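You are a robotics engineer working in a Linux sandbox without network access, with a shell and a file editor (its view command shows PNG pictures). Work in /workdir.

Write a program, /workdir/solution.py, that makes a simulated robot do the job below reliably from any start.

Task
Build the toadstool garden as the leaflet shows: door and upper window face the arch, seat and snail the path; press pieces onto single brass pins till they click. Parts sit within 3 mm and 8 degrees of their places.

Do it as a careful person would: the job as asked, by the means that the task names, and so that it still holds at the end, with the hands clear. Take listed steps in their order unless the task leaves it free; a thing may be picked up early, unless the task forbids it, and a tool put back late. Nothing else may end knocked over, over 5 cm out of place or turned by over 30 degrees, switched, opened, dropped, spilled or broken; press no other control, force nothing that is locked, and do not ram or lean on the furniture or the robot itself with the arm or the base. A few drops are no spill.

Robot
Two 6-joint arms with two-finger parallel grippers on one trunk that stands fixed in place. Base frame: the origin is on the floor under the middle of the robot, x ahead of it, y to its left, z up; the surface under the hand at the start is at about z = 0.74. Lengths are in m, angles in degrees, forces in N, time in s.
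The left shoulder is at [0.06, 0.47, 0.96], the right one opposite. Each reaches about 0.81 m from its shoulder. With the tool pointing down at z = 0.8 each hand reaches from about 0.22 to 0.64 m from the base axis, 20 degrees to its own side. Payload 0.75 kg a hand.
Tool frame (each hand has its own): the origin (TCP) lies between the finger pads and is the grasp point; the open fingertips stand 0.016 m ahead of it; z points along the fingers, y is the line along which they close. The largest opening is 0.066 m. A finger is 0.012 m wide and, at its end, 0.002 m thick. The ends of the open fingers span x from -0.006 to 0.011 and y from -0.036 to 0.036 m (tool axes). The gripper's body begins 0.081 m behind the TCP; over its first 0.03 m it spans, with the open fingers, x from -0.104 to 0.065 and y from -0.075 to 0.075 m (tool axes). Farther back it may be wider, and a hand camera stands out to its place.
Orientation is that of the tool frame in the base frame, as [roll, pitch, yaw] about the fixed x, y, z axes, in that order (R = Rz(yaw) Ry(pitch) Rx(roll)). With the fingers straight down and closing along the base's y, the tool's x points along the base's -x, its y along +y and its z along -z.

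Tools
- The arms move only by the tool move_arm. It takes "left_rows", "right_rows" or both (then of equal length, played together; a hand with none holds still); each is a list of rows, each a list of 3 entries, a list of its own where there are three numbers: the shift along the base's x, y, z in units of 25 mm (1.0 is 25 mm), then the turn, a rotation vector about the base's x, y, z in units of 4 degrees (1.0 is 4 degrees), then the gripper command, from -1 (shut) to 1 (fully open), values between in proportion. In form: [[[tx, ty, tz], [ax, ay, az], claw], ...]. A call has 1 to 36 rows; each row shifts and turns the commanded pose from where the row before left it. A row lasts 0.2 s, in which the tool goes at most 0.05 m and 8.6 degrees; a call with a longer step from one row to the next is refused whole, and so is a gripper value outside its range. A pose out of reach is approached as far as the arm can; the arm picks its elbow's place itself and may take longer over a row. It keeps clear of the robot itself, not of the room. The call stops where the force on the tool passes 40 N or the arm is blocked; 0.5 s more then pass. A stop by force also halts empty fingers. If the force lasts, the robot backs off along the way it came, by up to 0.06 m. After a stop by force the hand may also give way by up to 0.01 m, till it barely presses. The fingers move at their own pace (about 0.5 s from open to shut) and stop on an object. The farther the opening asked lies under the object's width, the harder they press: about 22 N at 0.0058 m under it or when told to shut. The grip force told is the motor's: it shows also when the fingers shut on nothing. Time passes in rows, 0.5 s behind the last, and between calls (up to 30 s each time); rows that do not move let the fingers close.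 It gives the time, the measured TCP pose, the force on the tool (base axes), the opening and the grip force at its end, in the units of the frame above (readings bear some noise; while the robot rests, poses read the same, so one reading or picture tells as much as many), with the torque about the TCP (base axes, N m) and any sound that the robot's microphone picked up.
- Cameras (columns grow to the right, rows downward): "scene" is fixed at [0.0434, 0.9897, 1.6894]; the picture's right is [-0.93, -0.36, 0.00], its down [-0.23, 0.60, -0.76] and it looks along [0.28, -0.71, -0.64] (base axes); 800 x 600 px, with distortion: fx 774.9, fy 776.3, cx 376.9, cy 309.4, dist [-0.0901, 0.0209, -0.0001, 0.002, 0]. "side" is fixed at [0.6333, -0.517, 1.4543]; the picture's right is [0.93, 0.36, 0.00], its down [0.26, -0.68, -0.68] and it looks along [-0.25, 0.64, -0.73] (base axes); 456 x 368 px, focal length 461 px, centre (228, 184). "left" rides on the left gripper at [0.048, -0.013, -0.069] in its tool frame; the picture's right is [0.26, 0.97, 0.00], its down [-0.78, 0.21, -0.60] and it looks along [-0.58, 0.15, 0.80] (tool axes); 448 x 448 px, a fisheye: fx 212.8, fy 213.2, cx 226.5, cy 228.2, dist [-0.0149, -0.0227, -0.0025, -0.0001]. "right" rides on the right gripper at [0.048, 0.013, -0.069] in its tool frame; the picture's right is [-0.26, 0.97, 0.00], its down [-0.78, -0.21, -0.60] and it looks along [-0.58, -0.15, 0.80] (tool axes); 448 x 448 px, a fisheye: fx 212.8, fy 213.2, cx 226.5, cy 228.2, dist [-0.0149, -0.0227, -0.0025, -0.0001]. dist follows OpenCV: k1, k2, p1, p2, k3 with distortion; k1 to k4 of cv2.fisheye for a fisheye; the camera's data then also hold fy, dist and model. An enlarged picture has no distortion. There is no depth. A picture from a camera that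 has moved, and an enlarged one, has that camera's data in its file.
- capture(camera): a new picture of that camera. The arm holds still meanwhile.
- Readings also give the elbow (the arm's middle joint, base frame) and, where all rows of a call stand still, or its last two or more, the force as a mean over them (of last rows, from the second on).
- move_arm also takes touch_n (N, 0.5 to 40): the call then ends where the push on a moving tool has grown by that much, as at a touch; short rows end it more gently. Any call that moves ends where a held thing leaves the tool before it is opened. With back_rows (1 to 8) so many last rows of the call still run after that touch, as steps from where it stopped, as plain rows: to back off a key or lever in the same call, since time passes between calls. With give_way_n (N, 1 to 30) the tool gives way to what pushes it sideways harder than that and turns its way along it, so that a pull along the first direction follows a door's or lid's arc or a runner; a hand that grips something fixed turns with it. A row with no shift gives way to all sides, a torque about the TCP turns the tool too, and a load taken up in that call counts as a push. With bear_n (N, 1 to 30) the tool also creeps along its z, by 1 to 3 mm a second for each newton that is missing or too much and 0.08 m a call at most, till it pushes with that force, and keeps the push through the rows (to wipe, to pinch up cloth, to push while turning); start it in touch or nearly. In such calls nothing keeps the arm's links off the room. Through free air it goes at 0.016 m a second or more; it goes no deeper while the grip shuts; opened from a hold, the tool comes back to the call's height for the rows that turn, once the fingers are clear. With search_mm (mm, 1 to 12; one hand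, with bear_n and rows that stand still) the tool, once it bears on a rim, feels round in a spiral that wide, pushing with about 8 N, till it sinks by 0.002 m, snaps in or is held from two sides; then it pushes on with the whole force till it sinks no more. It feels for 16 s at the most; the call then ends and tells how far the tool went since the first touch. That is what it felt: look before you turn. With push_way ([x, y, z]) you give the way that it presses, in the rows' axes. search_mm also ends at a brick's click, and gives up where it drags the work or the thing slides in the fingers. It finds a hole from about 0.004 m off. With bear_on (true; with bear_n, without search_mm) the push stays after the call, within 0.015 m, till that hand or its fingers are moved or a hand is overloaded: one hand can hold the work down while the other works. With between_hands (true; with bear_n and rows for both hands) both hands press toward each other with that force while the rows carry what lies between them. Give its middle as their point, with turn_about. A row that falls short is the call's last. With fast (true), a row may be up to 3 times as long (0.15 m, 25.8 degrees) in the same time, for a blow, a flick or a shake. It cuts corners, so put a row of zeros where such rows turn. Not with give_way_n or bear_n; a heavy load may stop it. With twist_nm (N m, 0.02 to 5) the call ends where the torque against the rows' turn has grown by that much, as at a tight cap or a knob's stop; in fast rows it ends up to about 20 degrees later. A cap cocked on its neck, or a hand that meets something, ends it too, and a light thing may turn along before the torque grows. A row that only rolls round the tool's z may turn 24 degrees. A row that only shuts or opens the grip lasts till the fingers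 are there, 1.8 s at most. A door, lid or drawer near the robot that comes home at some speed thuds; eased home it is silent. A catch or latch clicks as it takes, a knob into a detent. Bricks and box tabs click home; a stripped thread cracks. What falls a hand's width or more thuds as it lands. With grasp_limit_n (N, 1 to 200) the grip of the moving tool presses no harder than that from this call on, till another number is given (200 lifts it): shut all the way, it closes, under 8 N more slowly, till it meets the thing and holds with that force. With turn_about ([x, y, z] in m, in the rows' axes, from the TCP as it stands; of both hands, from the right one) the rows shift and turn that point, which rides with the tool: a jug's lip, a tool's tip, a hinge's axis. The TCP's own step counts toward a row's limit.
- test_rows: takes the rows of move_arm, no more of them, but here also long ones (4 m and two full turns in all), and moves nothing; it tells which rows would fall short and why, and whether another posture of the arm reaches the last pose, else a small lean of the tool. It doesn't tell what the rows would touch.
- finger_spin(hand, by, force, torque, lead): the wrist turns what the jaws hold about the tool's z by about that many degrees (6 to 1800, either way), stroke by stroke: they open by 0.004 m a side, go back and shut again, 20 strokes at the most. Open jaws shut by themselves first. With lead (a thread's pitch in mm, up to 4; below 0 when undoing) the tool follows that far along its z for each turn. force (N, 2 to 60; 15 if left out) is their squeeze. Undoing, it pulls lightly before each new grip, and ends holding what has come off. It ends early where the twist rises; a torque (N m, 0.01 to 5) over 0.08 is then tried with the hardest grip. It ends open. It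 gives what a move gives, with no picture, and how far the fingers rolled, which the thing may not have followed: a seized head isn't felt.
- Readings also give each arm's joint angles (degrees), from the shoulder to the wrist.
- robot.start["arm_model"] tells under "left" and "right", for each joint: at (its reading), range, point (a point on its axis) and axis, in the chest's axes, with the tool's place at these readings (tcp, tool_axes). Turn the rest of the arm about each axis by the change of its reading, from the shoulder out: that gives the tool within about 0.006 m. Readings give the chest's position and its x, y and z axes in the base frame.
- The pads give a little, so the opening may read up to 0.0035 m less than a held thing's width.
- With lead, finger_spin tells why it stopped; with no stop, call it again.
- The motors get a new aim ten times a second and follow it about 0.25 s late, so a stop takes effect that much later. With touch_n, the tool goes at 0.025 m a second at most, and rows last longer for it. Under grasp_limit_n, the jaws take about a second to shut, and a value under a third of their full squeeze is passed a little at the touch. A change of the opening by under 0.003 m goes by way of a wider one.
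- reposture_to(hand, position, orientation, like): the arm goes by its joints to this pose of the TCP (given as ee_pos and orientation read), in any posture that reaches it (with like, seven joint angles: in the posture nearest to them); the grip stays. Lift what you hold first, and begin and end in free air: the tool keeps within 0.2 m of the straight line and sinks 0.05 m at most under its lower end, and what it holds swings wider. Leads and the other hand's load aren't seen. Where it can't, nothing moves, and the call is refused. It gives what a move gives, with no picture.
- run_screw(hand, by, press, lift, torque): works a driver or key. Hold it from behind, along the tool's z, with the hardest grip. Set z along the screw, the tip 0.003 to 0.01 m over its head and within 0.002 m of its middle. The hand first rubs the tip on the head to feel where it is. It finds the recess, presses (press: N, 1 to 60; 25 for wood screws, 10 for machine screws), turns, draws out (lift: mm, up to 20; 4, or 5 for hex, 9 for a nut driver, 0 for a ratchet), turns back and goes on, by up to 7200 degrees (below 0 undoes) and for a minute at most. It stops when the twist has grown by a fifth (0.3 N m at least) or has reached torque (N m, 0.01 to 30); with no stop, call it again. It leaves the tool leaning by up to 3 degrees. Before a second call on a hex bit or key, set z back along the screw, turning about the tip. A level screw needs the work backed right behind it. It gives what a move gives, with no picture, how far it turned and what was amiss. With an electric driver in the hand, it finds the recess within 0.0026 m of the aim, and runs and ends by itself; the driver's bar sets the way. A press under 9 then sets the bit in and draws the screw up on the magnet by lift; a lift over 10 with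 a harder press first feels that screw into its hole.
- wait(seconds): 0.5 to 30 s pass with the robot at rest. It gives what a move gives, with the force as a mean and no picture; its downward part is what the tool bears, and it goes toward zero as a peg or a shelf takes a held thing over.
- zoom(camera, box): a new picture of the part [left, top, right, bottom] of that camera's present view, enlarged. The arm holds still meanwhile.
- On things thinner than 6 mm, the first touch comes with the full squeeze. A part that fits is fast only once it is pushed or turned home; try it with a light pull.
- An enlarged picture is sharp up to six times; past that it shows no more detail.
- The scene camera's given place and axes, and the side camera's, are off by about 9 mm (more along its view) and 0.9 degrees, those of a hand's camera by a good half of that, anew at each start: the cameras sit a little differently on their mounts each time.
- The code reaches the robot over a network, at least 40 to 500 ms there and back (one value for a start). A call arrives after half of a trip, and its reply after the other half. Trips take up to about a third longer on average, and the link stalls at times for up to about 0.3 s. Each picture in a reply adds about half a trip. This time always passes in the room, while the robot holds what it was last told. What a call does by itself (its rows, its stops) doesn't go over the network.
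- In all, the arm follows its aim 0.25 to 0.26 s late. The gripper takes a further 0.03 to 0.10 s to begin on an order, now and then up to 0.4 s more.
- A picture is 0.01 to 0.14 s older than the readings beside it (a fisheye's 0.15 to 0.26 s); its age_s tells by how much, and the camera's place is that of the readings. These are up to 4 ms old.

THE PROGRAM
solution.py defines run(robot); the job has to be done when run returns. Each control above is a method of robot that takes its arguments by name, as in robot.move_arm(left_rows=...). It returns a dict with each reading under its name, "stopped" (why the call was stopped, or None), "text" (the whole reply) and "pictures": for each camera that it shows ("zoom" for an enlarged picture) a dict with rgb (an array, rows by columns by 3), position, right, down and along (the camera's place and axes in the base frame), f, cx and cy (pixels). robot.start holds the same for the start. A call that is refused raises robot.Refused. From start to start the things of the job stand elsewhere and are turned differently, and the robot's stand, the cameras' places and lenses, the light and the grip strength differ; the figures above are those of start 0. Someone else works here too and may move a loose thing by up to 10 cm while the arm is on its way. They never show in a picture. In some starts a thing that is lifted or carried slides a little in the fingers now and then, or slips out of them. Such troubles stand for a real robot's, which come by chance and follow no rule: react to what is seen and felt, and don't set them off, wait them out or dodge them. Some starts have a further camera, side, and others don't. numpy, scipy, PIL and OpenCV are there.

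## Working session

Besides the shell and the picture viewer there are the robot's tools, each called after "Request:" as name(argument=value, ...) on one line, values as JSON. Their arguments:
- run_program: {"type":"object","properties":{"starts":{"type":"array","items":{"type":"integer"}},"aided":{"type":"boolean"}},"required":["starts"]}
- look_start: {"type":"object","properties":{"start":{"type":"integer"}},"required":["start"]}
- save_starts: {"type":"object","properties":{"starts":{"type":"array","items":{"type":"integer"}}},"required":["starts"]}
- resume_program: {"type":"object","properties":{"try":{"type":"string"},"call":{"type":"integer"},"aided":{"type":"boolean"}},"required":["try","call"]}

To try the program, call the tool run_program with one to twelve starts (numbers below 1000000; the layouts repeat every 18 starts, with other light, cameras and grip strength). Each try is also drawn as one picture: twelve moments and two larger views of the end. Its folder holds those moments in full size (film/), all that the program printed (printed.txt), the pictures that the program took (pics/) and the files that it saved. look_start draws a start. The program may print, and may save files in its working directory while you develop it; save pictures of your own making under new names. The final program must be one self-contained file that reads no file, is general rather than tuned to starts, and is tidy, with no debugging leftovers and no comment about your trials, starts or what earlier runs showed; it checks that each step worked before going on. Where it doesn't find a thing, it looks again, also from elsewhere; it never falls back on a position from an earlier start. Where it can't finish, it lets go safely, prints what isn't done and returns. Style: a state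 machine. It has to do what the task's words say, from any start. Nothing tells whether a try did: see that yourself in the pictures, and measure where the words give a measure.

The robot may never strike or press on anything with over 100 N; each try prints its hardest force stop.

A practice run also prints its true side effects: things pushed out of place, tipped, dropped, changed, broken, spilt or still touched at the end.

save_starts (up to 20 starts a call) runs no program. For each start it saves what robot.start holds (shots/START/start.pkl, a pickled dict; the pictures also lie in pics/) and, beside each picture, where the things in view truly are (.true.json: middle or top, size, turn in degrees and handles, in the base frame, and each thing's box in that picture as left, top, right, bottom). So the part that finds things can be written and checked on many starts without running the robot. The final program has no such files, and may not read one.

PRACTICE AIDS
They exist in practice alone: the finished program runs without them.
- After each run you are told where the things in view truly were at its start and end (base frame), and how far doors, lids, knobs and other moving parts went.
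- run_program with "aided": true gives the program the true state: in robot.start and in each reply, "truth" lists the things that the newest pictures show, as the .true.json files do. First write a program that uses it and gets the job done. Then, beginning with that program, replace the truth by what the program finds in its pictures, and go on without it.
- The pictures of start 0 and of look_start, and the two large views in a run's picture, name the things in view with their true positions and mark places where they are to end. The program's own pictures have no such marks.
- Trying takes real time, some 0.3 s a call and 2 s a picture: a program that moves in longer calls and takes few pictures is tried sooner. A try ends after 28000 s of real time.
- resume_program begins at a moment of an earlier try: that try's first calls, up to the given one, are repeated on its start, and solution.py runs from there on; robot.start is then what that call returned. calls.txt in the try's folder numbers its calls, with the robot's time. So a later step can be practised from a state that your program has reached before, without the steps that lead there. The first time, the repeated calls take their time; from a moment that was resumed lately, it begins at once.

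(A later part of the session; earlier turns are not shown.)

```bash
cd /workdir; sed -n 1,290p src/k_job.py
```

```text
# ---------------------------------------------------------------- the job

TABLE_HEIGHT = 0.74
# Calibration views: towards the shoulder, across, distance; then turn, slant, dip and roll in degrees.
CALIBRATION_VIEWS = [
    (0.03, 0.04, 0.2, 50, 30, 8, 0), (0.03, 0, 0.36, 20, 56, 10, 0), (0.03, 0.02, 0.2, 0, 52, 10, 0),
    (0.05, 0, 0.19, -45, 40, 14, 0), (0.03, -0.04, 0.22, -80, 25, 5, 0), (0.05, 0, 0.36, -15, 40, 14, 20),
    (0.05, 0, 0.19, 0, 15, 10, 30), (-0.03, 0, 0.2, 0, 30, 16, -30), (0.05, 0, 0.22, 85, 25, 8, 0)]
SURVEY_SPOTS = [(0.32, 0.3), (0.33, 0.1), (0.34, -0.08), (0.5, -0.14), (0.5, 0.14),
                (0.66, -0.06), (0.67, 0.1), (0.75, 0.31), (0.63, 0.29), (0.49, 0.33)]
# Where to aim beside a pin, try after try.
PROBES = np.array([(0, 0, 0), (0, 0, 0), (1.2, 0, 0), (-0.6, 1, 0), (-0.6, -1, 0)]) * MM
MOST_TROUBLES = 12
EMPTY = 1.5 * MM    # fingers that are nearer than this hold nothing
SURVEY_TURNS = (0, 40, -40)
ON_TABLE = np.array([20 * MM, 20 * MM, 1 * MM, 0.3 * DEG, 0.3 * DEG, 5 * DEG])
SEATED = np.array([1 * MM, 1 * MM, 2 * MM, 3 * DEG, 3 * DEG, 3 * DEG])
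STACKED = np.array([1.5 * MM, 1.5 * MM, 0.5 * MM, 0.7 * DEG, 0.7 * DEG, 1 * DEG])


class Job:
    """The state machine. Each state is a method that returns the next one."""

    def __init__(self, robot):
        self.arms = tuple(Arm(robot, side) for side in ("left", "right"))
        self.base = self.lawn = None
        self.calibrated = False
        self.table = TABLE_HEIGHT
        self.clutter = np.full(CELLS[::-1], TABLE_HEIGHT + 0.06, np.float32)
        self.mat = None
        self.loose = []
        self.built = {}         # slot: the piece's pose on the base
        self.arm = self.arms[0]     # the arm that is out; the other is parked
        self.move = None        # the move under way
        self.held = None        # the piece's pose in the tool's frame
        self.tries = self.replans = self.surveys = self.troubles = 0
        self.fruitless = 0      # surveys since a piece was last picked up
        self.stale = True       # things may have changed since the last survey

    # ---- getting about

    def pieces(self):
        return self.loose + [Piece(slot.kind, self.base @ place) for slot, place in self.built.items()]

    def room(self, without=None, pieces=None):
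        points = [apply(piece.place, piece.kind.skin) for piece in pieces or self.pieces() if piece is not without]
        if self.base is not None:
            points.append(apply(self.base, BASE_SKIN))
        return Room(heights_of(points), self.clutter, self.table, self.mat)

    def planner(self, piece, pieces=None, picks=None):
        return Planner(self.room(piece, pieces), self.arms, piece, picks)

    def neighbours(self, place):
        """(shape, pose) of the other pieces that may hide the one under way at this place."""
        return [(piece.kind.shape, piece.place) for piece in self.pieces()
                if piece is not self.move.piece and norm(piece.place[:2, 3] - place[:2, 3]) < 0.1]

    def use(self, arm):
        """Parks the other arm if it is out."""
        if self.arm is not arm:
            self.go(self.arm.parked)
        self.arm = arm

    def load(self):
        """Points of what the hand holds, in the tool's frame."""
        return [] if self.held is None else [apply(self.held, self.move.piece.kind.skin[::5])]

    def hand_and_load(self):
        return np.vstack([hand_points(self.arm.opening), *self.load()])

    def go(self, tool, opening=None):
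        self.arm.travel(self.arm.within_reach(tool), self.room(), self.load(), opening)

    def look(self, point, distance, half_angle, turn=0, slant=15, dip=12, roll=0):
        """A picture of a point from about the wished direction, or None if the arm cannot get there."""
        for share, extra in itertools.product((1, 0.75, 0.5, 0.25, 0), range(slant, 64, 3)):
            heading = self.arm.bearing(point) + share * turn * DEG
            tool = self.arm.viewpoint(point, distance, heading, extra * DEG, dip * DEG) @ upright(0, 0, 0, roll * DEG)
            if self.arm.reaches(tool) and tool[2, 3] > self.table + 0.095:
                self.go(tool, FULL_OPENING)
                return self.arm.snap(point, half_angle * DEG)
        return None

    def nearest_arm(self, point):
        return min(self.arms, key=lambda arm: norm(point - arm.shoulder))

    # ---- states: getting to know the arms and the table

    def start(self):
        for arm in self.arms:
            arm.reposture(arm.parked)
        return self.find_base

    def find_base(self):
        """Looks for the lawn and maps its grass."""
        height = TABLE_HEIGHT + LAWN_HEIGHT
        for x, y in ((0.47, 0.03), (0.47, -0.15), (0.47, 0.2), (0.33, 0), (0.62, 0)):
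            point = np.array([x, y, height])
            self.use(self.nearest_arm(point))
            wide = self.look(point, 0.38, 34)
            for patch in green_patches(wide, height) if wide else ():
                if self.map_lawn(patch[:3, 3]):
                    return self.calibrate
        raise Trouble("the garden base was not found")

    def whole_lawn(self, point):
        """A picture of the whole base, which also sets the camera's white balance."""
        picture = self.look(point, 0.32, 26)
        if picture is None or greenish(picture.rgb).mean() < 0.1:
            return None
        change = GRASS / np.median(picture.rgb[greenish(picture.rgb)], 0)
        self.arm.gain = self.arm.gain * change
        picture.rgb *= change.astype(np.float32)
        return picture

    def map_lawn(self, point):
        self.use(self.nearest_arm(point))
        picture = self.whole_lawn(point)
        for patch in green_patches(picture, point[2]) if picture else ():
            rough = fit_shape([picture], LAWN, patch, FREE, (24, 12, 6, 3)).place
            fit = max((fit_shape([picture], BASE, rough @ upright(0, 0, 0, yaw), FREE, (4, 3, 2, 2))
                       for yaw in (0, math.pi)), key=lambda fit: fit.support)
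            log('ref', fit.support)  # DEV
            if fit.support > 0.55:
                self.lawn = Lawn(picture, fit.place)
                self.base = upright(*fit.place[:2, 3], point[2], yaw_of(fit.place))
                return True
        return False

    def calibrate(self):
        """Looks at the lawn from many sides with each arm and fits the arms' errors."""
        sightings, seen, middle = [], self.base, self.base[:3, 3]
        for arm in sorted(self.arms, key=lambda arm: arm is not self.arm):
            self.use(arm)
            toward = rot((0, 0, arm.bearing(middle) + math.pi))
            for view in [None] + CALIBRATION_VIEWS:
                picture = (self.look(middle + toward @ (*view[:2], 0), view[2], min(22, 4.6 / view[2]), *view[3:])
                           if view else self.whole_lawn(middle))
                found = picture and self.lawn.locate(picture, seen)
                if found is not None:
                    seen = found
                    sightings.append((arm, arm.read_joints, inv(seen) @ picture.place))
        self.base, misfit = calibrate(sightings, self.base)
        log('cal', misfit, len(sightings), self.base[:3, 3] / MM, yaw_of(self.base) / DEG)  # DEV
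        keep('cal', self.base, {arm.side: (arm.offsets, arm.mount, arm.gain, arm.root) for arm in self.arms})  # DEV
        if misfit > 1.6 or len(sightings) < 16:
            for arm in self.arms:
                arm.offsets, arm.mount, arm.root = np.zeros(6), arm.told_mount, np.eye(4)
            raise Trouble("the views of the lawn do not agree")
        self.table, self.calibrated = self.base[2, 3] - LAWN_HEIGHT, True
        return self.survey

    def survey(self):
        """Looks over the whole table: where the base and the loose pieces are, and what else stands there."""
        pictures, turn = [], SURVEY_TURNS[self.surveys % len(SURVEY_TURNS)]
        self.surveys, self.fruitless, self.stale = self.surveys + 1, self.fruitless + 1, False
        for arm in sorted(self.arms, key=lambda arm: arm is not self.arm):
            self.use(arm)
            pictures += [self.look(np.array([x, y * arm.sign, self.table + 0.01]), 0.33, 24, turn, slant=27)
                         for x, y in SURVEY_SPOTS]
        pictures = [picture for picture in pictures if picture]
        self.relocate_base(pictures)
        self.list_loose(pictures)
        known = [(piece.kind.shape, piece.place) for piece in self.pieces()] + [(PLINTH, self.base)]
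        self.mat = find_mat(pictures, self.table)
        self.clutter = carve_clutter(pictures, self.table, self.mat, known)
        log('survey', len(self.loose), [(p.kind.name[:4], *(p.place[:2, 3] / MM).round().astype(int).tolist(), round(yaw_of(p.place) / DEG)) + (('LYING', round(lean_of(p.place) / DEG)) if p.fallen else ()) for p in self.loose])  # DEV
        keep('survey', [(p.kind.name, p.place) for p in self.loose], self.base, {LEAFLET.index(s): p for s, p in self.built.items()})  # DEV
        return self.survey if len(self.pieces()) < len(LEAFLET) and self.fruitless < 2 else self.choose

    def relocate_base(self, pictures):
        for picture in sorted(pictures, key=lambda picture: -greenish(picture.rgb).mean())[:4]:
            patches = [patch @ upright(0, 0, 0, yaw) for patch in green_patches(picture, self.base[2, 3])
                       for yaw in (0, math.pi)]
            for guess in [self.base] + patches:
                found = self.lawn.locate(picture, guess, ON_TABLE)
                if found is not None:
                    self.base = upright(*found[:2, 3], self.table + LAWN_HEIGHT, yaw_of(found))
                    return
        raise Trouble("the garden base was not seen")

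    def list_loose(self, pictures):
        """Keeps the pieces that stand where they were and looks for the others."""
        earlier, self.loose = self.loose, []
        for piece in earlier:
            fit = fit_shape(best_views(pictures, piece.core), piece.kind.shape, piece.place, UPRIGHT, (4, 2))
            if fit.support > 0.6 and norm(gap(piece.place, fit.place)[:3]) < 3 * MM:
                self.loose.append(piece)
        for kind in KINDS:
            count = sum(slot.kind is kind for slot in LEAFLET) - sum(piece.kind is kind for piece in self.pieces())
            self.loose += find_pieces(pictures, kind, (self.table, self.base[2, 3]), count, self.pieces())
        for piece in self.loose:
            if not piece.turn_seen and not piece.fallen:
                piece.place, piece.turn_seen = turn_by_marks(pictures, piece.kind, piece.place)

    # ---- states: one piece after another

    def choose(self):
        """Chooses the next piece and the way to bring it to its place."""
        missing = [slot for slot in LEAFLET if slot not in self.built]
        if not missing:
            return self.finish
        if self.begin(self.fetch_early()):
            return self.approach
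        due = [slot for slot in missing if slot.step == missing[0].step]
        for kind in dict.fromkeys(slot.kind for slot in due):
            if self.begin(self.plan([slot for slot in due if slot.kind is kind])):
                return self.approach
        for piece in self.loose:
            if piece.fallen and any(slot.kind is piece.kind for slot in due):
                if self.begin(self.planner(piece).stand_up()):
                    return self.approach
        if self.fruitless and self.begin(self.make_room({slot.kind for slot in due})):
            return self.approach
        if self.fruitless > len(SURVEY_TURNS):
            return self.finish
        raise Trouble("no way was found to fetch the " + due[0].kind.name)

    def begin(self, move):
        """Makes a move the one under way, if it is possible."""
        if move.cost == math.inf:
            return False
        self.move, move.own = move, inv(self.base) @ move.place
        self.use(move.grasp.arm)
        g = move.grasp; log('ITEM' if self.held is None else 'REPLAN', move.piece.kind.name, move.slot.spot if move.slot else f'aside {move.place[:2, 3] / MM}', 'from', move.piece.place[:2, 3] / MM, g.arm.side, g.spot / MM, 'tilt', g.after.tilt / DEG, 'cost', move.cost)  # DEV
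        return True

    def plan(self, slots):
        """The best move straight to one of these slots, or to a spot from where it is easier."""
        planners = [self.planner(piece) for piece in self.loose if piece.kind is slots[0].kind and not piece.fallen]
        goals = [self.base @ slot.place for slot in slots]
        move = cheapest(planner.direct(slot, goal) for planner in planners if planner.piece.turn_seen
                        for slot, goal in zip(slots, goals))
        if move.cost > 9:
            for planner in planners:
                piece = planner.piece
                detour = planner.detour(goals[0], lambda place: piece.turn_seen or place[0, 1] > 0.85)
                if detour.cost + 5 + 10 * piece.detours < move.cost:
                    move = detour
        return move

    def fetch_early(self):
        """A move that brings out a piece which the growing garden would cut off before its turn comes."""
        for piece in (piece for piece in self.loose if not piece.within_reach and not piece.fallen):
            last = max(index for index, slot in enumerate(LEAFLET) if slot.kind is piece.kind)
            garden = [Piece(slot.kind, self.base @ slot.place) for slot in LEAFLET[:last]]
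            waiting = [other for other in self.loose if any(slot.kind is other.kind for slot in LEAFLET[last:])]
            later = cheapest(self.planner(piece, garden + waiting).picks)
            piece.within_reach = later.cost < 15 or piece.detours > 1
            if not piece.within_reach:
                picks = [pick for pick in self.planner(piece).picks if pick.cost + 5 < later.cost]
                move = self.planner(piece, garden + self.loose, picks).detour(
                    self.base @ LEAFLET[last].place, lambda place: place[2, 3] < self.base[2, 3] - 5 * MM)
                if move.cost < math.inf:
                    return move
        return Move()

    def make_room(self, kinds):
        """A move that takes a neighbour away from a piece of these kinds."""
        for piece in (piece for piece in self.loose if piece.kind in kinds):
            def distance(place):
                return norm(place[:2, 3] - piece.place[:2, 3])
            for other in sorted(self.loose, key=lambda other: distance(other.place)):
                if other is not piece and distance(other.place) < 0.15 and other.detours < 2:
                    move = self.planner(other).detour(wanted=lambda place: distance(place) > 0.17)
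                    if move.cost < math.inf:
                        return move
        return Move()

    def approach(self):
        """Takes a close look at the piece from just above it."""
        arm, piece, stance = self.arm, self.move.piece, self.move.grasp.before
        self.go(raised(piece.place @ stance.tool, self.headroom(piece.place)), stance.opening(PICK_MARGIN))
        picture = arm.snap(piece.core, 22 * DEG)
        rough, others = sweep([picture], piece.kind.shape, [piece.place], 6 * MM), self.neighbours(piece.place)
        fit = fit_shape([picture], piece.kind.shape, rough, unmoved(piece.kind, rough), (8, 4, 2, 2), others)
        if fit.support < 0.8 and (piece.fallen or piece.kind.period and piece.kind not in STOREYS):
            afresh = examine([picture], piece.kind, fit.place, others)
            fit = afresh if afresh.support > fit.support + 0.1 else fit
        keep('look', piece.kind.name, fit.place); log('  look', fit.support, six(gap(piece.place, fit.place)))  # DEV
        if fit.support < 0.4:
            self.loose.remove(piece)
            raise Trouble("the " + piece.kind.name + " is not where it was")
        change, piece.place = gap(piece.place, fit.place), fit.place
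        return self.pick if norm(change[:2]) < 4 * MM and abs(change[5]) < 8 * DEG else self.choose

    def headroom(self, place):
        """How far the hand has to rise from its grasp to clear the piece."""
        top = apply(place, self.move.piece.kind.skin)[:, 2].max()
```

```bash
cd /workdir; sed -n 291,560p src/k_job.py
```

```text
        return top - apply(place, self.move.grasp.spot)[2] + 0.024

    def pick(self):
        arm, piece, grasp = self.arm, self.move.piece, self.move.grasp
        tool = piece.place @ grasp.before.tool
        if not arm.descend(tool, PAD, 1.2 * MM):
            raise Trouble("the hand does not get down to the " + piece.kind.name)
        log('  down', six(gap(tool, arm.tool)))  # DEV
        arm.set_fingers(0)
        log('  shut', arm.opening / MM, grasp.width / MM, six(gap(tool, arm.tool)))  # DEV
        if abs(arm.opening + MM - grasp.width) > 3 * MM:
            arm.set_fingers(grasp.before.opening(PICK_MARGIN))
            raise Trouble("the fingers missed the " + piece.kind.name)
        self.held = inv(arm.tool) @ tool @ inv(grasp.after.tool)
        self.held[1, 3] -= apply(self.held, grasp.spot)[1]
        self.loose.remove(piece)
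        piece.place = self.move.place
        self.tries = self.replans = self.fruitless = 0
        arm.clicked = False
        arm.slide(raised(arm.tool, 0.012))
        return self.carry

    def holding(self, place, height=0.0):
        """The tool's pose that holds the piece at some height over a place."""
        return raised(place, height) @ inv(self.held)

    def height(self):
        """How high the held piece is over its place."""
        return (self.arm.tool @ self.held)[2, 3] - self.move.place[2, 3]

    def carry(self):
        """Brings the piece over its place, clear of everything there."""
        move = self.move
        points = apply(self.holding(move.place), self.hand_and_load())
        self.go(self.holding(move.place, max(self.room().lift_needed(points), move.piece.kind.depth + 0.014)))
        if not self.take_aim((1.5, 0.4, 1.5, 2, 3, 3)):
            return self.replan
        return self.insert if move.slot else self.set_down

    def take_aim(self, spread):
        """One picture tells how the piece lies in the fingers and where its place is. Is all still much as planned?"""
        arm, move, kind = self.arm, self.move, self.move.piece.kind
        if arm.opening < EMPTY:
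            raise Trouble("the " + kind.name + " has slipped out")
        planned, place = self.holding(move.place), arm.tool @ self.held
        picture = arm.snap(apply(place, (0, 0, max(0.75 * kind.height - 0.02, 0))), 28 * DEG)
        others = self.neighbours(place)
        fit = fit_held(picture, kind, arm.tool, place, spread, others)
        if fit.support < 0.75:
            slipped = find_slipped(picture, kind, arm.tool, self.held, others)
            fit = slipped if slipped.support > fit.support + 0.1 else fit
        pad = lambda h: h @ pose(move.grasp.spot); keep('held', kind.name, fit.place); log('  held', fit.support, fit.length, six(gap(pad(self.held), pad(inv(arm.tool) @ fit.place))), arm.opening / MM)  # DEV
        if fit.support > 0.25:
            self.held = inv(arm.tool) @ fit.place
        if move.slot and not (self.find_place(picture) and fit.support > 0.25) and self.height() > kind.depth:
            raise Trouble("the " + kind.name + " or its place cannot be made out")
        if not kind.period:
            turn = upright(0, 0, 0, yaw_of(inv(move.place) @ planned @ self.held))
            move.place, move.own = move.place @ turn, move.own @ turn
        change = gap(planned, self.holding(move.place))
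        return norm(change[:3]) < 6 * MM and norm(change[3:]) < 6 * DEG

    def find_place(self, picture):
        """Corrects the piece's place by the lawn, and by the part of the house that it goes onto, if they show."""
        move, under = self.move, UNDER.get(self.move.slot)
        base = self.lawn.locate(picture, self.base, ON_TABLE)
        if base is None:
            base = self.lawn.locate(self.arm.snap(self.base[:3, 3], 30 * DEG), self.base, ON_TABLE)
        log('  lawn', None if base is None else six(gap(move.place, base @ move.own))); keep('lawn', base, move.own)  # DEV
        seen = base is not None
        if seen:
            self.base = upright(*base[:2, 3], self.base[2, 3], yaw_of(base))
        place = (base if seen else self.base) @ move.own
        if under:
            expected = place @ inv(move.own) @ self.built[under]
            hiding = [(move.piece.kind.shape, place if self.held is None else self.arm.tool @ self.held)]
            fit = fit_shape([picture], under.kind.shape, expected, STACKED, (8, 4, 2, 2), hiding)
            log('  under', fit.support, fit.length, six(gap(place, fit.place @ inv(expected) @ place)))  # DEV
            if fit.support > 0.55:
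                seen, place[:3, 3] = True, apply(fit.place @ inv(expected), place[:3, 3])
        if seen:
            move.place = upright(*place[:3, 3], yaw_of(place))
        return seen

    def insert(self):
        """Lowers the piece onto its pins, or lifts it for another try if it stays on top of them."""
        arm, move, depth = self.arm, self.move, self.move.piece.kind.depth
        arm.slide(self.holding(move.place, depth + 0.011))
        if not self.take_aim((1, 0.3, 1, 1, 2, 1)):
            return self.replan
        foot = self.held[:3, 3]
        place = pose(PROBES[self.tries]) @ move.place
        arm.descend(self.holding(place, depth + 0.5 * MM), foot, 0.5 * MM)
        log('  over', six(gap(place, arm.tool @ self.held)))  # DEV
        for height in np.array([depth - MM, depth - 2.5 * MM, depth - 4.5 * MM, MM]):
            guided = self.height() < depth - 3 * MM
            arm.steer(raised(arm.tool, height - self.height()) if guided else self.holding(place, height), foot, True)
            if self.height() > height + 2 * MM:
                break
        log('  in', six(gap(place, arm.tool @ self.held)), arm.clicked)  # DEV
        for force in (2, 4, 6):
            if self.height() > depth - 3 * MM:
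                arm.press(foot, force)
                log('  feel', force, six(gap(place, arm.tool @ self.held)), arm.clicked)  # DEV
        return self.press if self.height() < depth - 3 * MM else self.retry

    def press(self):
        """Presses the piece home, till it clicks if it goes onto a single brass pin."""
        arm, kind = self.arm, self.move.piece.kind
        for force in (4, 7, 10, 14, 18) if kind.clicks else (2, 4, 7, 10):
            if not arm.clicked:
                arm.press(self.held[:3, 3], force)
                log('  press', force, six(gap(self.move.place, arm.tool @ self.held)), arm.clicked)  # DEV
            if not kind.clicks and self.height() < 1.2 * MM:
                break
        arm.ease()
        if not arm.clicked:
            self.take_aim((1, 0.3, 1, 1, 3, 1))
        log(' SEATED', kind.name, self.tries, six(gap(self.move.place, arm.tool @ self.held)), arm.clicked)  # DEV
        if not (arm.clicked if kind.clicks else self.height() < kind.depth / 2):
            return self.retry
        return self.centre if self.move.slot in HOUSE[:-1] else self.release

    def centre(self):
        """Shifts a part of the house within its play, so that the house stands straight over the ring."""
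        arm, foot, middle = self.arm, self.held[:3, 3], apply(self.base, self.move.own[:3, 3])
        for _ in range(4):
            miss = (middle - apply(arm.tool, foot)) * (1, 1, 0)
            log('  centre', miss / MM)  # DEV
            if norm(miss) < 0.7 * MM:
                break
            arm.steer(pose(miss) @ arm.tool, foot, touching=True)
        return self.release

    def retry(self):
        """Lifts the piece off its pins for another try."""
        self.tries += 1
        log('  RETRY')  # DEV
        self.arm.ease()
        self.arm.slide(raised(self.arm.tool, self.move.piece.kind.depth + 0.016 - self.height()), 3 * MM)
        if self.tries == len(PROBES):
            raise Trouble("the " + self.move.piece.kind.name + " does not go into its place")
        return self.insert

    def set_down(self):
        """Puts the piece on a free spot; one that hangs askew is rocked till it rests."""
        arm, move, foot = self.arm, self.move, self.held[:3, 3]
        arm.slide(self.holding(move.place, 0.012))
        arm.descend(self.holding(move.place, 1.5 * MM), foot, 1.5 * MM)
        stood = rocked(move.piece.kind, move.place)
        start, pads = self.holding(move.place, -1.2 * MM), apply(inv(self.held), PAD)
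        way = apply(stood, pads) - apply(move.place, pads)
        for share in np.linspace(0, 1, int(norm(way) / (3 * MM)) + 1):
            arm.steer(pose(share * way) @ start, PAD, touching=True)
        arm.ease()
        move.place = pose(np.r_[(arm.tool[:2, 3] - start[:2, 3] - way[:2]), 0]) @ stood
        return self.release

    def release(self):
        """Opens the fingers as wide as there is room for and draws them straight up."""
        arm, move, room = self.arm, self.move, self.room()
        openings = [move.grasp.after.opening(margin) for margin in (7 * MM, 4.5 * MM, DROP_MARGIN)]
        self.held, move.piece.place = None, move.place
        move.piece.detours += 1
        self.loose.append(move.piece)
        arm.set_fingers(next((opening for opening in openings
                              if room.crowding(apply(arm.tool, hand_points(opening))) < 3), openings[-1]))
        top = arm.within_reach(raised(arm.tool, self.headroom(move.place)))
        arm.slide(top)
        log('  left', six(gap(top, arm.tool)))  # DEV
        if move.slot:
            return self.check
        return self.survey if self.stale or not (move.piece.turn_seen or move.piece.fallen) else self.choose

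    def check(self):
        """Makes sure that the piece has stayed in its place."""
        arm, move, kind = self.arm, self.move, self.move.piece.kind
        picture = arm.snap(apply(move.place, kind.core * 0.7), 26 * DEG)
        self.find_place(picture)
        freedom = SEATED * (1, 1, 1, 1, 1, 1 if kind.period else 0.001)
        fit = max((fit_shape([picture], kind.shape, move.place @ upright(0, 0, 0, turn), freedom, (12, 6, 3, 2),
                             self.neighbours(move.place)) for turn in (0, math.pi)[:1 + (kind in REVERSIBLE)]),
                  key=lambda fit: fit.support)
        keep('check', kind.name, fit.place); log(' CHECK', kind.name, fit.support, six(gap(move.place, fit.place)))  # DEV
        off = gap(move.place, fit.place)
        home = arm.clicked if kind.clicks else norm(off[:2]) < 3 * MM and off[2] < 3 * MM and norm(off[3:]) < 6 * DEG
        if fit.support < 0.25 or not home:
            move.piece.place = upright(*move.place[:3, 3], yaw_of(fit.place))
            raise Trouble("the " + kind.name + " has not stayed in its place")
        self.loose.remove(move.piece)
        self.built[move.slot] = move.own
        return self.choose

    # ---- states: troubles and the end

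    def after(self, trouble):
        """The state that follows a trouble."""
        print("trouble:", trouble)
        log('TROUBLE', trouble)  # DEV
        self.troubles += 1
        self.stale = True
        if self.troubles > MOST_TROUBLES + 6:
            return self.report
        if self.held is not None and self.arm.opening > EMPTY and self.troubles < MOST_TROUBLES + 3:
            return self.put_aside
        return self.let_go

    def let_go(self):
        """Opens shut fingers, after lowering what they hold as far as it safely goes."""
        arm, points, self.held = self.arm, self.hand_and_load(), None
        if arm.claw == claw_for(0) and arm.opening > EMPTY:
            arm.slide(raised(arm.tool, min(self.room().lift_needed(apply(arm.tool, points)) - PASSING_HEIGHT, 0)))
            arm.set_fingers(min(arm.opening + 2 * PICK_MARGIN, FULL_OPENING))
        if self.troubles > MOST_TROUBLES:
            return self.finish
        return self.survey if self.calibrated else self.start

    def holder(self, held):
        """A planner for the piece in the hand, if it lay there like this."""
        grasp = self.move.grasp
        return self.planner(self.move.piece, picks=[Move(0, replace(grasp, after=grasp.after.shifted(inv(held))))])

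    def replan(self):
        """The piece has shifted in the fingers, or the base has moved: looks for a new way into the slot."""
        slot = self.move.slot
        self.replans += 1
        if self.replans > 4:
            raise Trouble("the " + self.move.piece.kind.name + " does not stay put in the fingers")
        move = self.holder(self.held).direct(slot, self.base @ slot.place) if slot else Move()
        return self.carry if move.cost < 20 and self.begin(move) else self.put_aside

    def put_aside(self):
        """Finds a spot to stand the piece on, as nearly upright as the hand can hold it."""
        kind = self.move.piece.kind
        up = self.held[:3, :3] @ kind.posture_near(self.move.piece.place)[2, :3]
        askew = math.atan2(-up[0], -up[2]) - self.move.grasp.after.tilt
        for share in np.linspace(0, 1, 5):
            held = swung(self.held, -share * askew)
            move = self.holder(held).detour()
            if move.cost < math.inf:
                level = apply(move.place, kind.skin)[:, 2].min()
                move.place = kind.resting(move.place @ inv(held) @ self.held, level)
                self.begin(move)
                return self.carry
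        raise Trouble("no spot was found for the " + kind.name)

    def finish(self):
        self.go(self.arm.parked)
        return self.report

    def report(self):
        missing = [slot.kind.name for slot in LEAFLET if slot not in self.built]
        print("not in place: " + ", ".join(missing) if missing else "the garden is built")


def run(robot):
    job = Job(robot)
    state = job.start
    while state:
        try:
            state = state()
        except (Trouble, robot.Refused) as trouble:
            state = job.after(trouble)
```

```bash
cd /workdir; cat src/h_find.py; cat /tmp/b.py; cat dev/x_drop.py; sed -n 1,200p dev/hooks.py
```

```text
# ---------------------------------------------------------------- finding pieces

CELL = 2 * MM
CORNER = np.array([0.1, -0.66])     # the maps of the table begin here
CELLS = (420, 660)
WORKSPACE = ((0.18, -0.48), (0.82, 0.5))


def on_level(picture, image, height):
    """An image of the picture's size, laid onto the table's map at some height."""
    return cv2.warpPerspective(image, picture.homography(pose((*CORNER, height)), CELL), CELLS,
                               flags=cv2.WARP_INVERSE_MAP | cv2.INTER_LINEAR)


def colour_spots(pictures, colour, radius, height, count):
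    """The places where all pictures show a patch of this colour and radius at this height."""
    total = views = 0
    for picture in pictures:
        in_view = picture.open_view.astype(np.float32)
        total = total + on_level(picture, picture.likeness(colour) * in_view, height)
        views = views + on_level(picture, in_view, height)
    share, size = total / (views + 0.2), min(radius, 0.03) / CELL
    score = cv2.GaussianBlur(share, (0, 0), 0.3 * size) - cv2.GaussianBlur(share, (0, 0), 1.2 * size)
    rows, columns = np.nonzero((score == cv2.dilate(score, np.ones((15, 15)))) & (score > 0.04))
    spots = CORNER + np.c_[columns, rows][np.argsort(-score[rows, columns])] * CELL
    return spots[((spots > WORKSPACE[0]) & (spots < WORKSPACE[1])).all(1)][:count]


def best_views(pictures, point, count=4):
    """The pictures that show a point, those first that have it near their middle."""
    showing = [picture for picture in pictures if picture.shows(point, 15)]
    return sorted(showing, key=lambda picture: norm(picture.project(point) - picture.size / 2))[:count]


def sweep(pictures, shape, places, radius):
    """Of these poses and all their level shifts within the radius, the one that best frames the shape's colours."""
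    shifts = box(*[np.linspace(-radius, radius, 13)] * 2, (0,))
    colours = {solid.colour for solid in shape}
    maps = [{colour: cv2.blur(picture.likeness(colour), (3, 3)) for colour in colours} for picture in pictures]
    best, most = places[0], -1
    for place in places:
        scores, count = np.zeros(len(shifts)), 10
        for picture, likeness in zip(pictures, maps):
            outline = trace(picture, shape, place, spacing=6)
            moves = picture.project(place[:3, 3] + shifts) - picture.project(place[:3, 3])
            step = outline.normals * radius / 7 * picture.focal / norm(place[:3, 3] - picture.place[:3, 3])
            count += len(step)
            for colour in np.unique(outline.colours):
                rows = outline.colours == colour
                inside, outside = (cv2.remap(likeness[colour], (pixels[rows] + moves[:, None]).astype(np.float32),
                                             None, cv2.INTER_NEAREST)
                                   for pixels in (outline.pixels - step, outline.pixels + step))
                scores += (inside * (1 - outside)).sum(1)
        if scores.max() / count > most:
            best, most = pose(shifts[scores.argmax()]) @ place, scores.max() / count
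    return best


def turns_of(kind, place, stride):
    """The pose turned about the vertical into all ways that look different."""
    pivot = apply(place, kind.waist)
    return [upright(*pivot, yaw) @ pose(-pivot) @ place for yaw in np.arange(0, kind.period_at(place) or DEG, stride)]


def unmoved(kind, place):
    """How far a loose piece may be from where it was seen before."""
    return np.array([5 * MM, 5 * MM, 0.5 * MM, 0.01 * DEG, 0.01 * DEG, (6 if kind.period_at(place) else 0.01) * DEG])


def examine(views, kind, place, others=()):
    """Fits a loose piece whose place is known roughly and whose turn is not."""
    fallen = has_fallen(place)
    if kind.radius > 16 * MM:
        place = sweep(views, kind.shape, turns_of(kind, place, 30 * DEG)[:12 if fallen else 6], kind.radius)
    places = [sweep(views, kind.shape, turns_of(kind, place, 15 * DEG), 9 * MM)]
    if kind in REVERSIBLE or fallen:
        places.append(sweep(views, kind.shape, turns_of(kind, places[0], 15 * DEG)[11:14], 12 * MM))
    return max((fit_shape(views, kind.shape, place, PROPPED if fallen else UPRIGHT, (6, 4, 2), others)
                for place in places), key=lambda fit: fit.support)


def swung(held, angle):
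    """A pose in the tool's frame, turned about the line through the pads."""
    return pose(PAD, rot((0, angle, 0))) @ pose(-PAD) @ held


def play_in_fingers(tool, place, spread):
    """Covariance of a held piece's pose, from deviations in the tool's axes about the pads."""
    axes, lever = tool[:3, :3], place[:3, 3] - apply(tool, PAD)
    effect = np.block([[axes, np.cross(axes.T, lever).T], [np.zeros((3, 3)), axes]]) * spread
    return effect @ effect.T


def fit_held(picture, kind, tool, place, spread, others):
    freedom = play_in_fingers(tool, place, np.multiply(spread, np.repeat([MM, DEG], 3)))
    return fit_shape([picture], kind.shape, place, freedom, (12, 6, 3, 2, 2), others)


def find_slipped(picture, kind, tool, held, others):
    """Fits a piece that may lie turned or reversed between the pads, or has slid down and swung about them."""
    pads = pose(apply(tool, PAD))
    groups = [[pads @ upright(0, 0, 0, yaw * DEG) @ inv(pads) @ tool @ held for yaw in yaws]
              for yaws in (range(-40, 41, 8), range(172, 189, 8))]
    for slide in np.arange(-4, 26, 4) * MM:
        lower = inv(tool) @ raised(tool @ held, -slide)
        groups.append([tool @ swung(lower, angle * DEG) for angle in range(-96, 97, 8)])
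    fits = [fit_held(picture, kind, tool, sweep([picture], kind.shape, places, 3 * MM), (4, 0.5, 4, 3, 8, 4), others)
            for places in groups]
    return max(fits, key=lambda fit: fit.support * min(fit.length, 120))


def turn_by_marks(pictures, kind, place):
    """A round piece turned so that its door and windows match the pictures, and whether any was seen."""
    marks = [solid for solid in kind.shape if norm(solid.points.mean(0)[:2]) > 0.02]
    spots = skin(marks, 1.5 * MM)
    places = turns_of(kind, place, 3 * DEG)
    found, missed = np.zeros((2, len(places)))
    for picture in pictures:
        marked = np.maximum(picture.likeness("brown"), picture.likeness("pane"))
        points = np.array([apply(turned, spots) for turned in places])
        outward, sight = (points - place[:3, 3]) * (1, 1, 0), picture.place[:3, 3] - points
        facing = (outward * sight).sum(2) / norm(outward, axis=2) / norm(sight, axis=2)
        pixels = picture.project(points)
        columns, rows = np.moveaxis(np.clip(pixels, 0, picture.size - 1).astype(int), -1, 0)
        weights = np.maximum(facing - 0.15, 0) * picture.holds(pixels) * picture.open_view[rows, columns]
        found += (weights * marked[rows, columns]).sum(1)
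        missed += (weights * (1 - marked[rows, columns])).sum(1)
    best = np.argmax(found - 0.6 * missed)
    log('   marks', kind.name, found[best].round(1), missed[best].round(1), round(yaw_of(places[best]) / DEG))  # DEV
    views = best_views(pictures, apply(place, kind.core), 8)
    fit = fit_shape(views, kind.shape, places[best], unmoved(kind, place), (6, 4, 2, 2))
    return fit.place, bool(found[best] > max(8, missed[best]))


@dataclass(eq=False)
class Piece:
    kind: Kind
    place: np.ndarray
    turn_seen: bool = True
    within_reach: bool = False      # known to be so even when the garden has grown
    detours: int = 0

    @property
    def core(self):
        return apply(self.place, self.kind.core)

    @property
    def fallen(self):
        return has_fallen(self.place)

    def covers(self, point):
        """Whether a point lies in the piece or close above or beside it."""
        return norm(apply(self.place, self.kind.skin[::8])[:, :2] - point[:2], axis=1).min() < 5 * MM


def find_pieces(pictures, kind, levels, count, known):
    """Up to count pieces of a kind that stand or lie on one of the levels and are not among the known ones."""
    sure, doubtful = [], []

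    def is_new(point):
        return len(sure) < count and not any(piece.covers(point) for piece in known + sure)

    for posture, level in itertools.product(kind.postures, levels):
        colour, middle = (kind.flank, kind.waist) if has_fallen(posture) else (kind.colour, kind.core)
        height = level + apply(posture, middle)[2]
        for spot in filter(is_new, colour_spots(pictures, colour, kind.radius, height, 32) if len(sure) < count else ()):
            views = best_views(pictures, np.r_[spot, height], 6 if kind in REVERSIBLE else 4)
            fit = examine(views, kind, upright(*spot, level) @ posture)
            piece = Piece(kind, fit.place, kind not in STOREYS)
            if fit.length > 40 and fit.support > 0.5 and is_new(piece.core):
                log('   found', kind.name, fit.support, fit.length, piece.core / MM, lean_of(fit.place) / DEG) if piece.fallen or fit.support < 0.68 else 0  # DEV
                if fit.support > 0.68 + 0.1 * piece.fallen:
                    sure.append(piece)
                else:
                    doubtful.append((fit.support - 0.05 * piece.fallen, piece))
    for _, piece in sorted(doubtful, key=lambda rated: -rated[0]):
        if is_new(piece.core):
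            sure.append(piece)
    return sure


import sys; sys.path.insert(0,'/workdir/dev')
from rv import *
rng=np.random.default_rng(0)
for n,s in ((23,64),(23,65)):
  j=job_at(Run(n,s),0); out=[]
  for name in ('fence','arch','snail','seat','lamp','yellow toadstool','tree','well','upper storey','lower storey'):
    p=[p for p in j.loose if p.kind.name==name][0]; old=p.place; k=p.kind
    gone=[q for q in j.loose if min(sl.step for sl in LEAFLET if sl.kind is q.kind)<min(sl.step for sl in LEAFLET if sl.kind is k)]
    keep_=j.loose; j.loose=[q for q in j.loose if q not in gone]; j.built={sl:sl.place for sl in LEAFLET if sl.step<min(x.step for x in LEAFLET if x.kind is k)}
    p.place=upright(*old[:3,3],rng.uniform(0,7))@k.postures[-1]; t=time.time(); steps=[]
    for _ in range(3):
        m=j.planner(p).stand_up()
        if m.cost==math.inf: steps.append('inf'); break
        steps.append(f"{m.cost:.0f}/{m.grasp.before.tilt/DEG:.0f}>{m.grasp.after.tilt/DEG:.0f}"); p.place=m.place; p.detours+=1
        if not p.fallen: break
    out.append(f"{name[:3]} {' '.join(steps)} {time.time()-t:.0f}s"); p.place=old; j.loose=keep_
  print(s,'; '.join(out))
topple_pieces({
    71: ['fence', 'snail', 'yellow toadstool', 'tea light'], 73: ['arch', 'lamp', 'tree'], 75: ['fence', 'seat', 'well', 'upper storey'],
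    76: ['arch', 'snail', 'purple toadstool', 'lower storey'], 77: ['fence', 'lamp', 'seat', 'tree'], 78: ['snail', 'orange toadstool', 'tree', 'small cap']})

# ---------------------------------------------------------------- development hooks
import pickle, time, traceback, resource
np.set_printoptions(precision=1, suppress=True, linewidth=200)
DEVS = dict(robot=None, shots=0, job=None)
def log(*a):
    if DEVS['robot'] is not None:
        with open('log.txt', 'a') as f: print(f"{DEVS['robot'].clock:.0f}/{DEVS['robot'].calls}", *[round(float(x), 2) if isinstance(x, (float, np.floating)) else x for x in a], file=f)
def keep_shot(arm, reply):
    if DEVS['robot'] is None: return
    d = dict(reply['pictures']['zoom']); d['rgb'] = cv2.imencode('.jpg', d['rgb'], [1, 97, cv2.IMWRITE_JPEG_SAMPLING_FACTOR, cv2.IMWRITE_JPEG_SAMPLING_FACTOR_444])[1]
    DEVS['shots'] += 1; log('   shot', DEVS['shots'] - 1)
    with open('shots.pkl', 'ab') as f: pickle.dump(dict(side=arm.side, data=d, q=arm.read_joints, opening=arm.opening, tool=arm.tool, mount=arm.mount, gain=arm.gain), f)
def keep(tag, *a):
    if DEVS['robot'] is None: return
    with open('keep.pkl', 'ab') as f: pickle.dump((tag, DEVS['shots'] - 1, a), f)
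def heard(reply):
    lines = [l for l in reply['text'].split('\n') if l and not l.startswith(('left_', 'right_', 'clock', 'chest', 'left joints', 'right joints', 'stops so far'))]
    if lines or reply['stopped']: log('   !', reply['stopped'], lines)
class Rec:
    def __init__(s, robot): s._r = robot; s.start = robot.start; s.Refused = robot.Refused; s.clock = 0; s.calls = 0
    def __getattr__(s, name):
        def call(**kw):
            r = getattr(s._r, name)(**kw); s.clock = r.get('clock', s.clock); s.calls += 1
            with open('calls.pkl', 'ab') as f: pickle.dump((name, kw, {k: v for k, v in r.items() if k != 'pictures'}), f)
            return r
        return call
def six(step): return np.asarray(step) / ([MM] * 3 + [DEG] * 3)
plain_run = globals().get('run')
def run(robot):
    DEVS['robot'] = robot = Rec(robot); pickle.dump({k: v for k, v in robot.start.items() if k != 'pictures'} | {'pictures': {k: {a: b for a, b in v.items() if a != 'rgb'} for k, v in robot.start['pictures'].items()}}, open('start.pkl', 'wb'))
    try: plain_run(robot)
    except Exception: log(traceback.format_exc()); print(traceback.format_exc()[-400:])
    print('cpu', round(time.process_time()), 'shots', DEVS['shots'], 'MB', resource.getrusage(0).ru_maxrss // 1000)

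def topple_pieces(plan):
    """fault injection: drops the first piece of each listed kind, leaning, just after it was lifted"""
    import os
    start = int(os.getcwd().split('_start')[1]); todo = list(plan.get(start, ())); carry = Job.carry; rng = np.random.default_rng(start)
    globals()['MOST_TROUBLES'] = 20
    def dropping(self):
        name, arm = self.move.piece.kind.name, self.arm
        if name in todo and not self.replans:
            place = arm.tool @ self.held
            for _ in range(60):
                axis = place[:3, 0] * rng.choice((-1, 1)) if self.move.piece.kind.period in (math.pi, 2 * math.pi) and self.move.piece.kind not in STOREYS else rot((0, 0, rng.uniform(0, 7)))[0]
                angle = (42 if self.move.piece.kind.radius < 25 * MM and self.move.piece.kind not in (WELL, TEA_LIGHT, UPPER) else 72) * DEG
                pad = pose(apply(arm.tool, PAD)); tool = raised(pad @ pose(turn=rot(axis * angle)) @ inv(pad) @ arm.tool, 0.01)
                for lift in (0, .01, .02, .03):
                    t = raised(tool, lift)
                    if arm.reaches(t) and self.room().crowding(apply(t, hand_points(arm.opening + 0.02))) < 8:
                        todo.remove(name); log('INJECT drop', name, lift); self.go(t)
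                        arm.set_fingers(min(arm.opening + 0.02, FULL_OPENING)); arm.slide(arm.within_reach(raised(arm.tool, 0.05))); arm.set_fingers(0)
                        return carry(self)
        return carry(self)
    Job.carry = dropping
```

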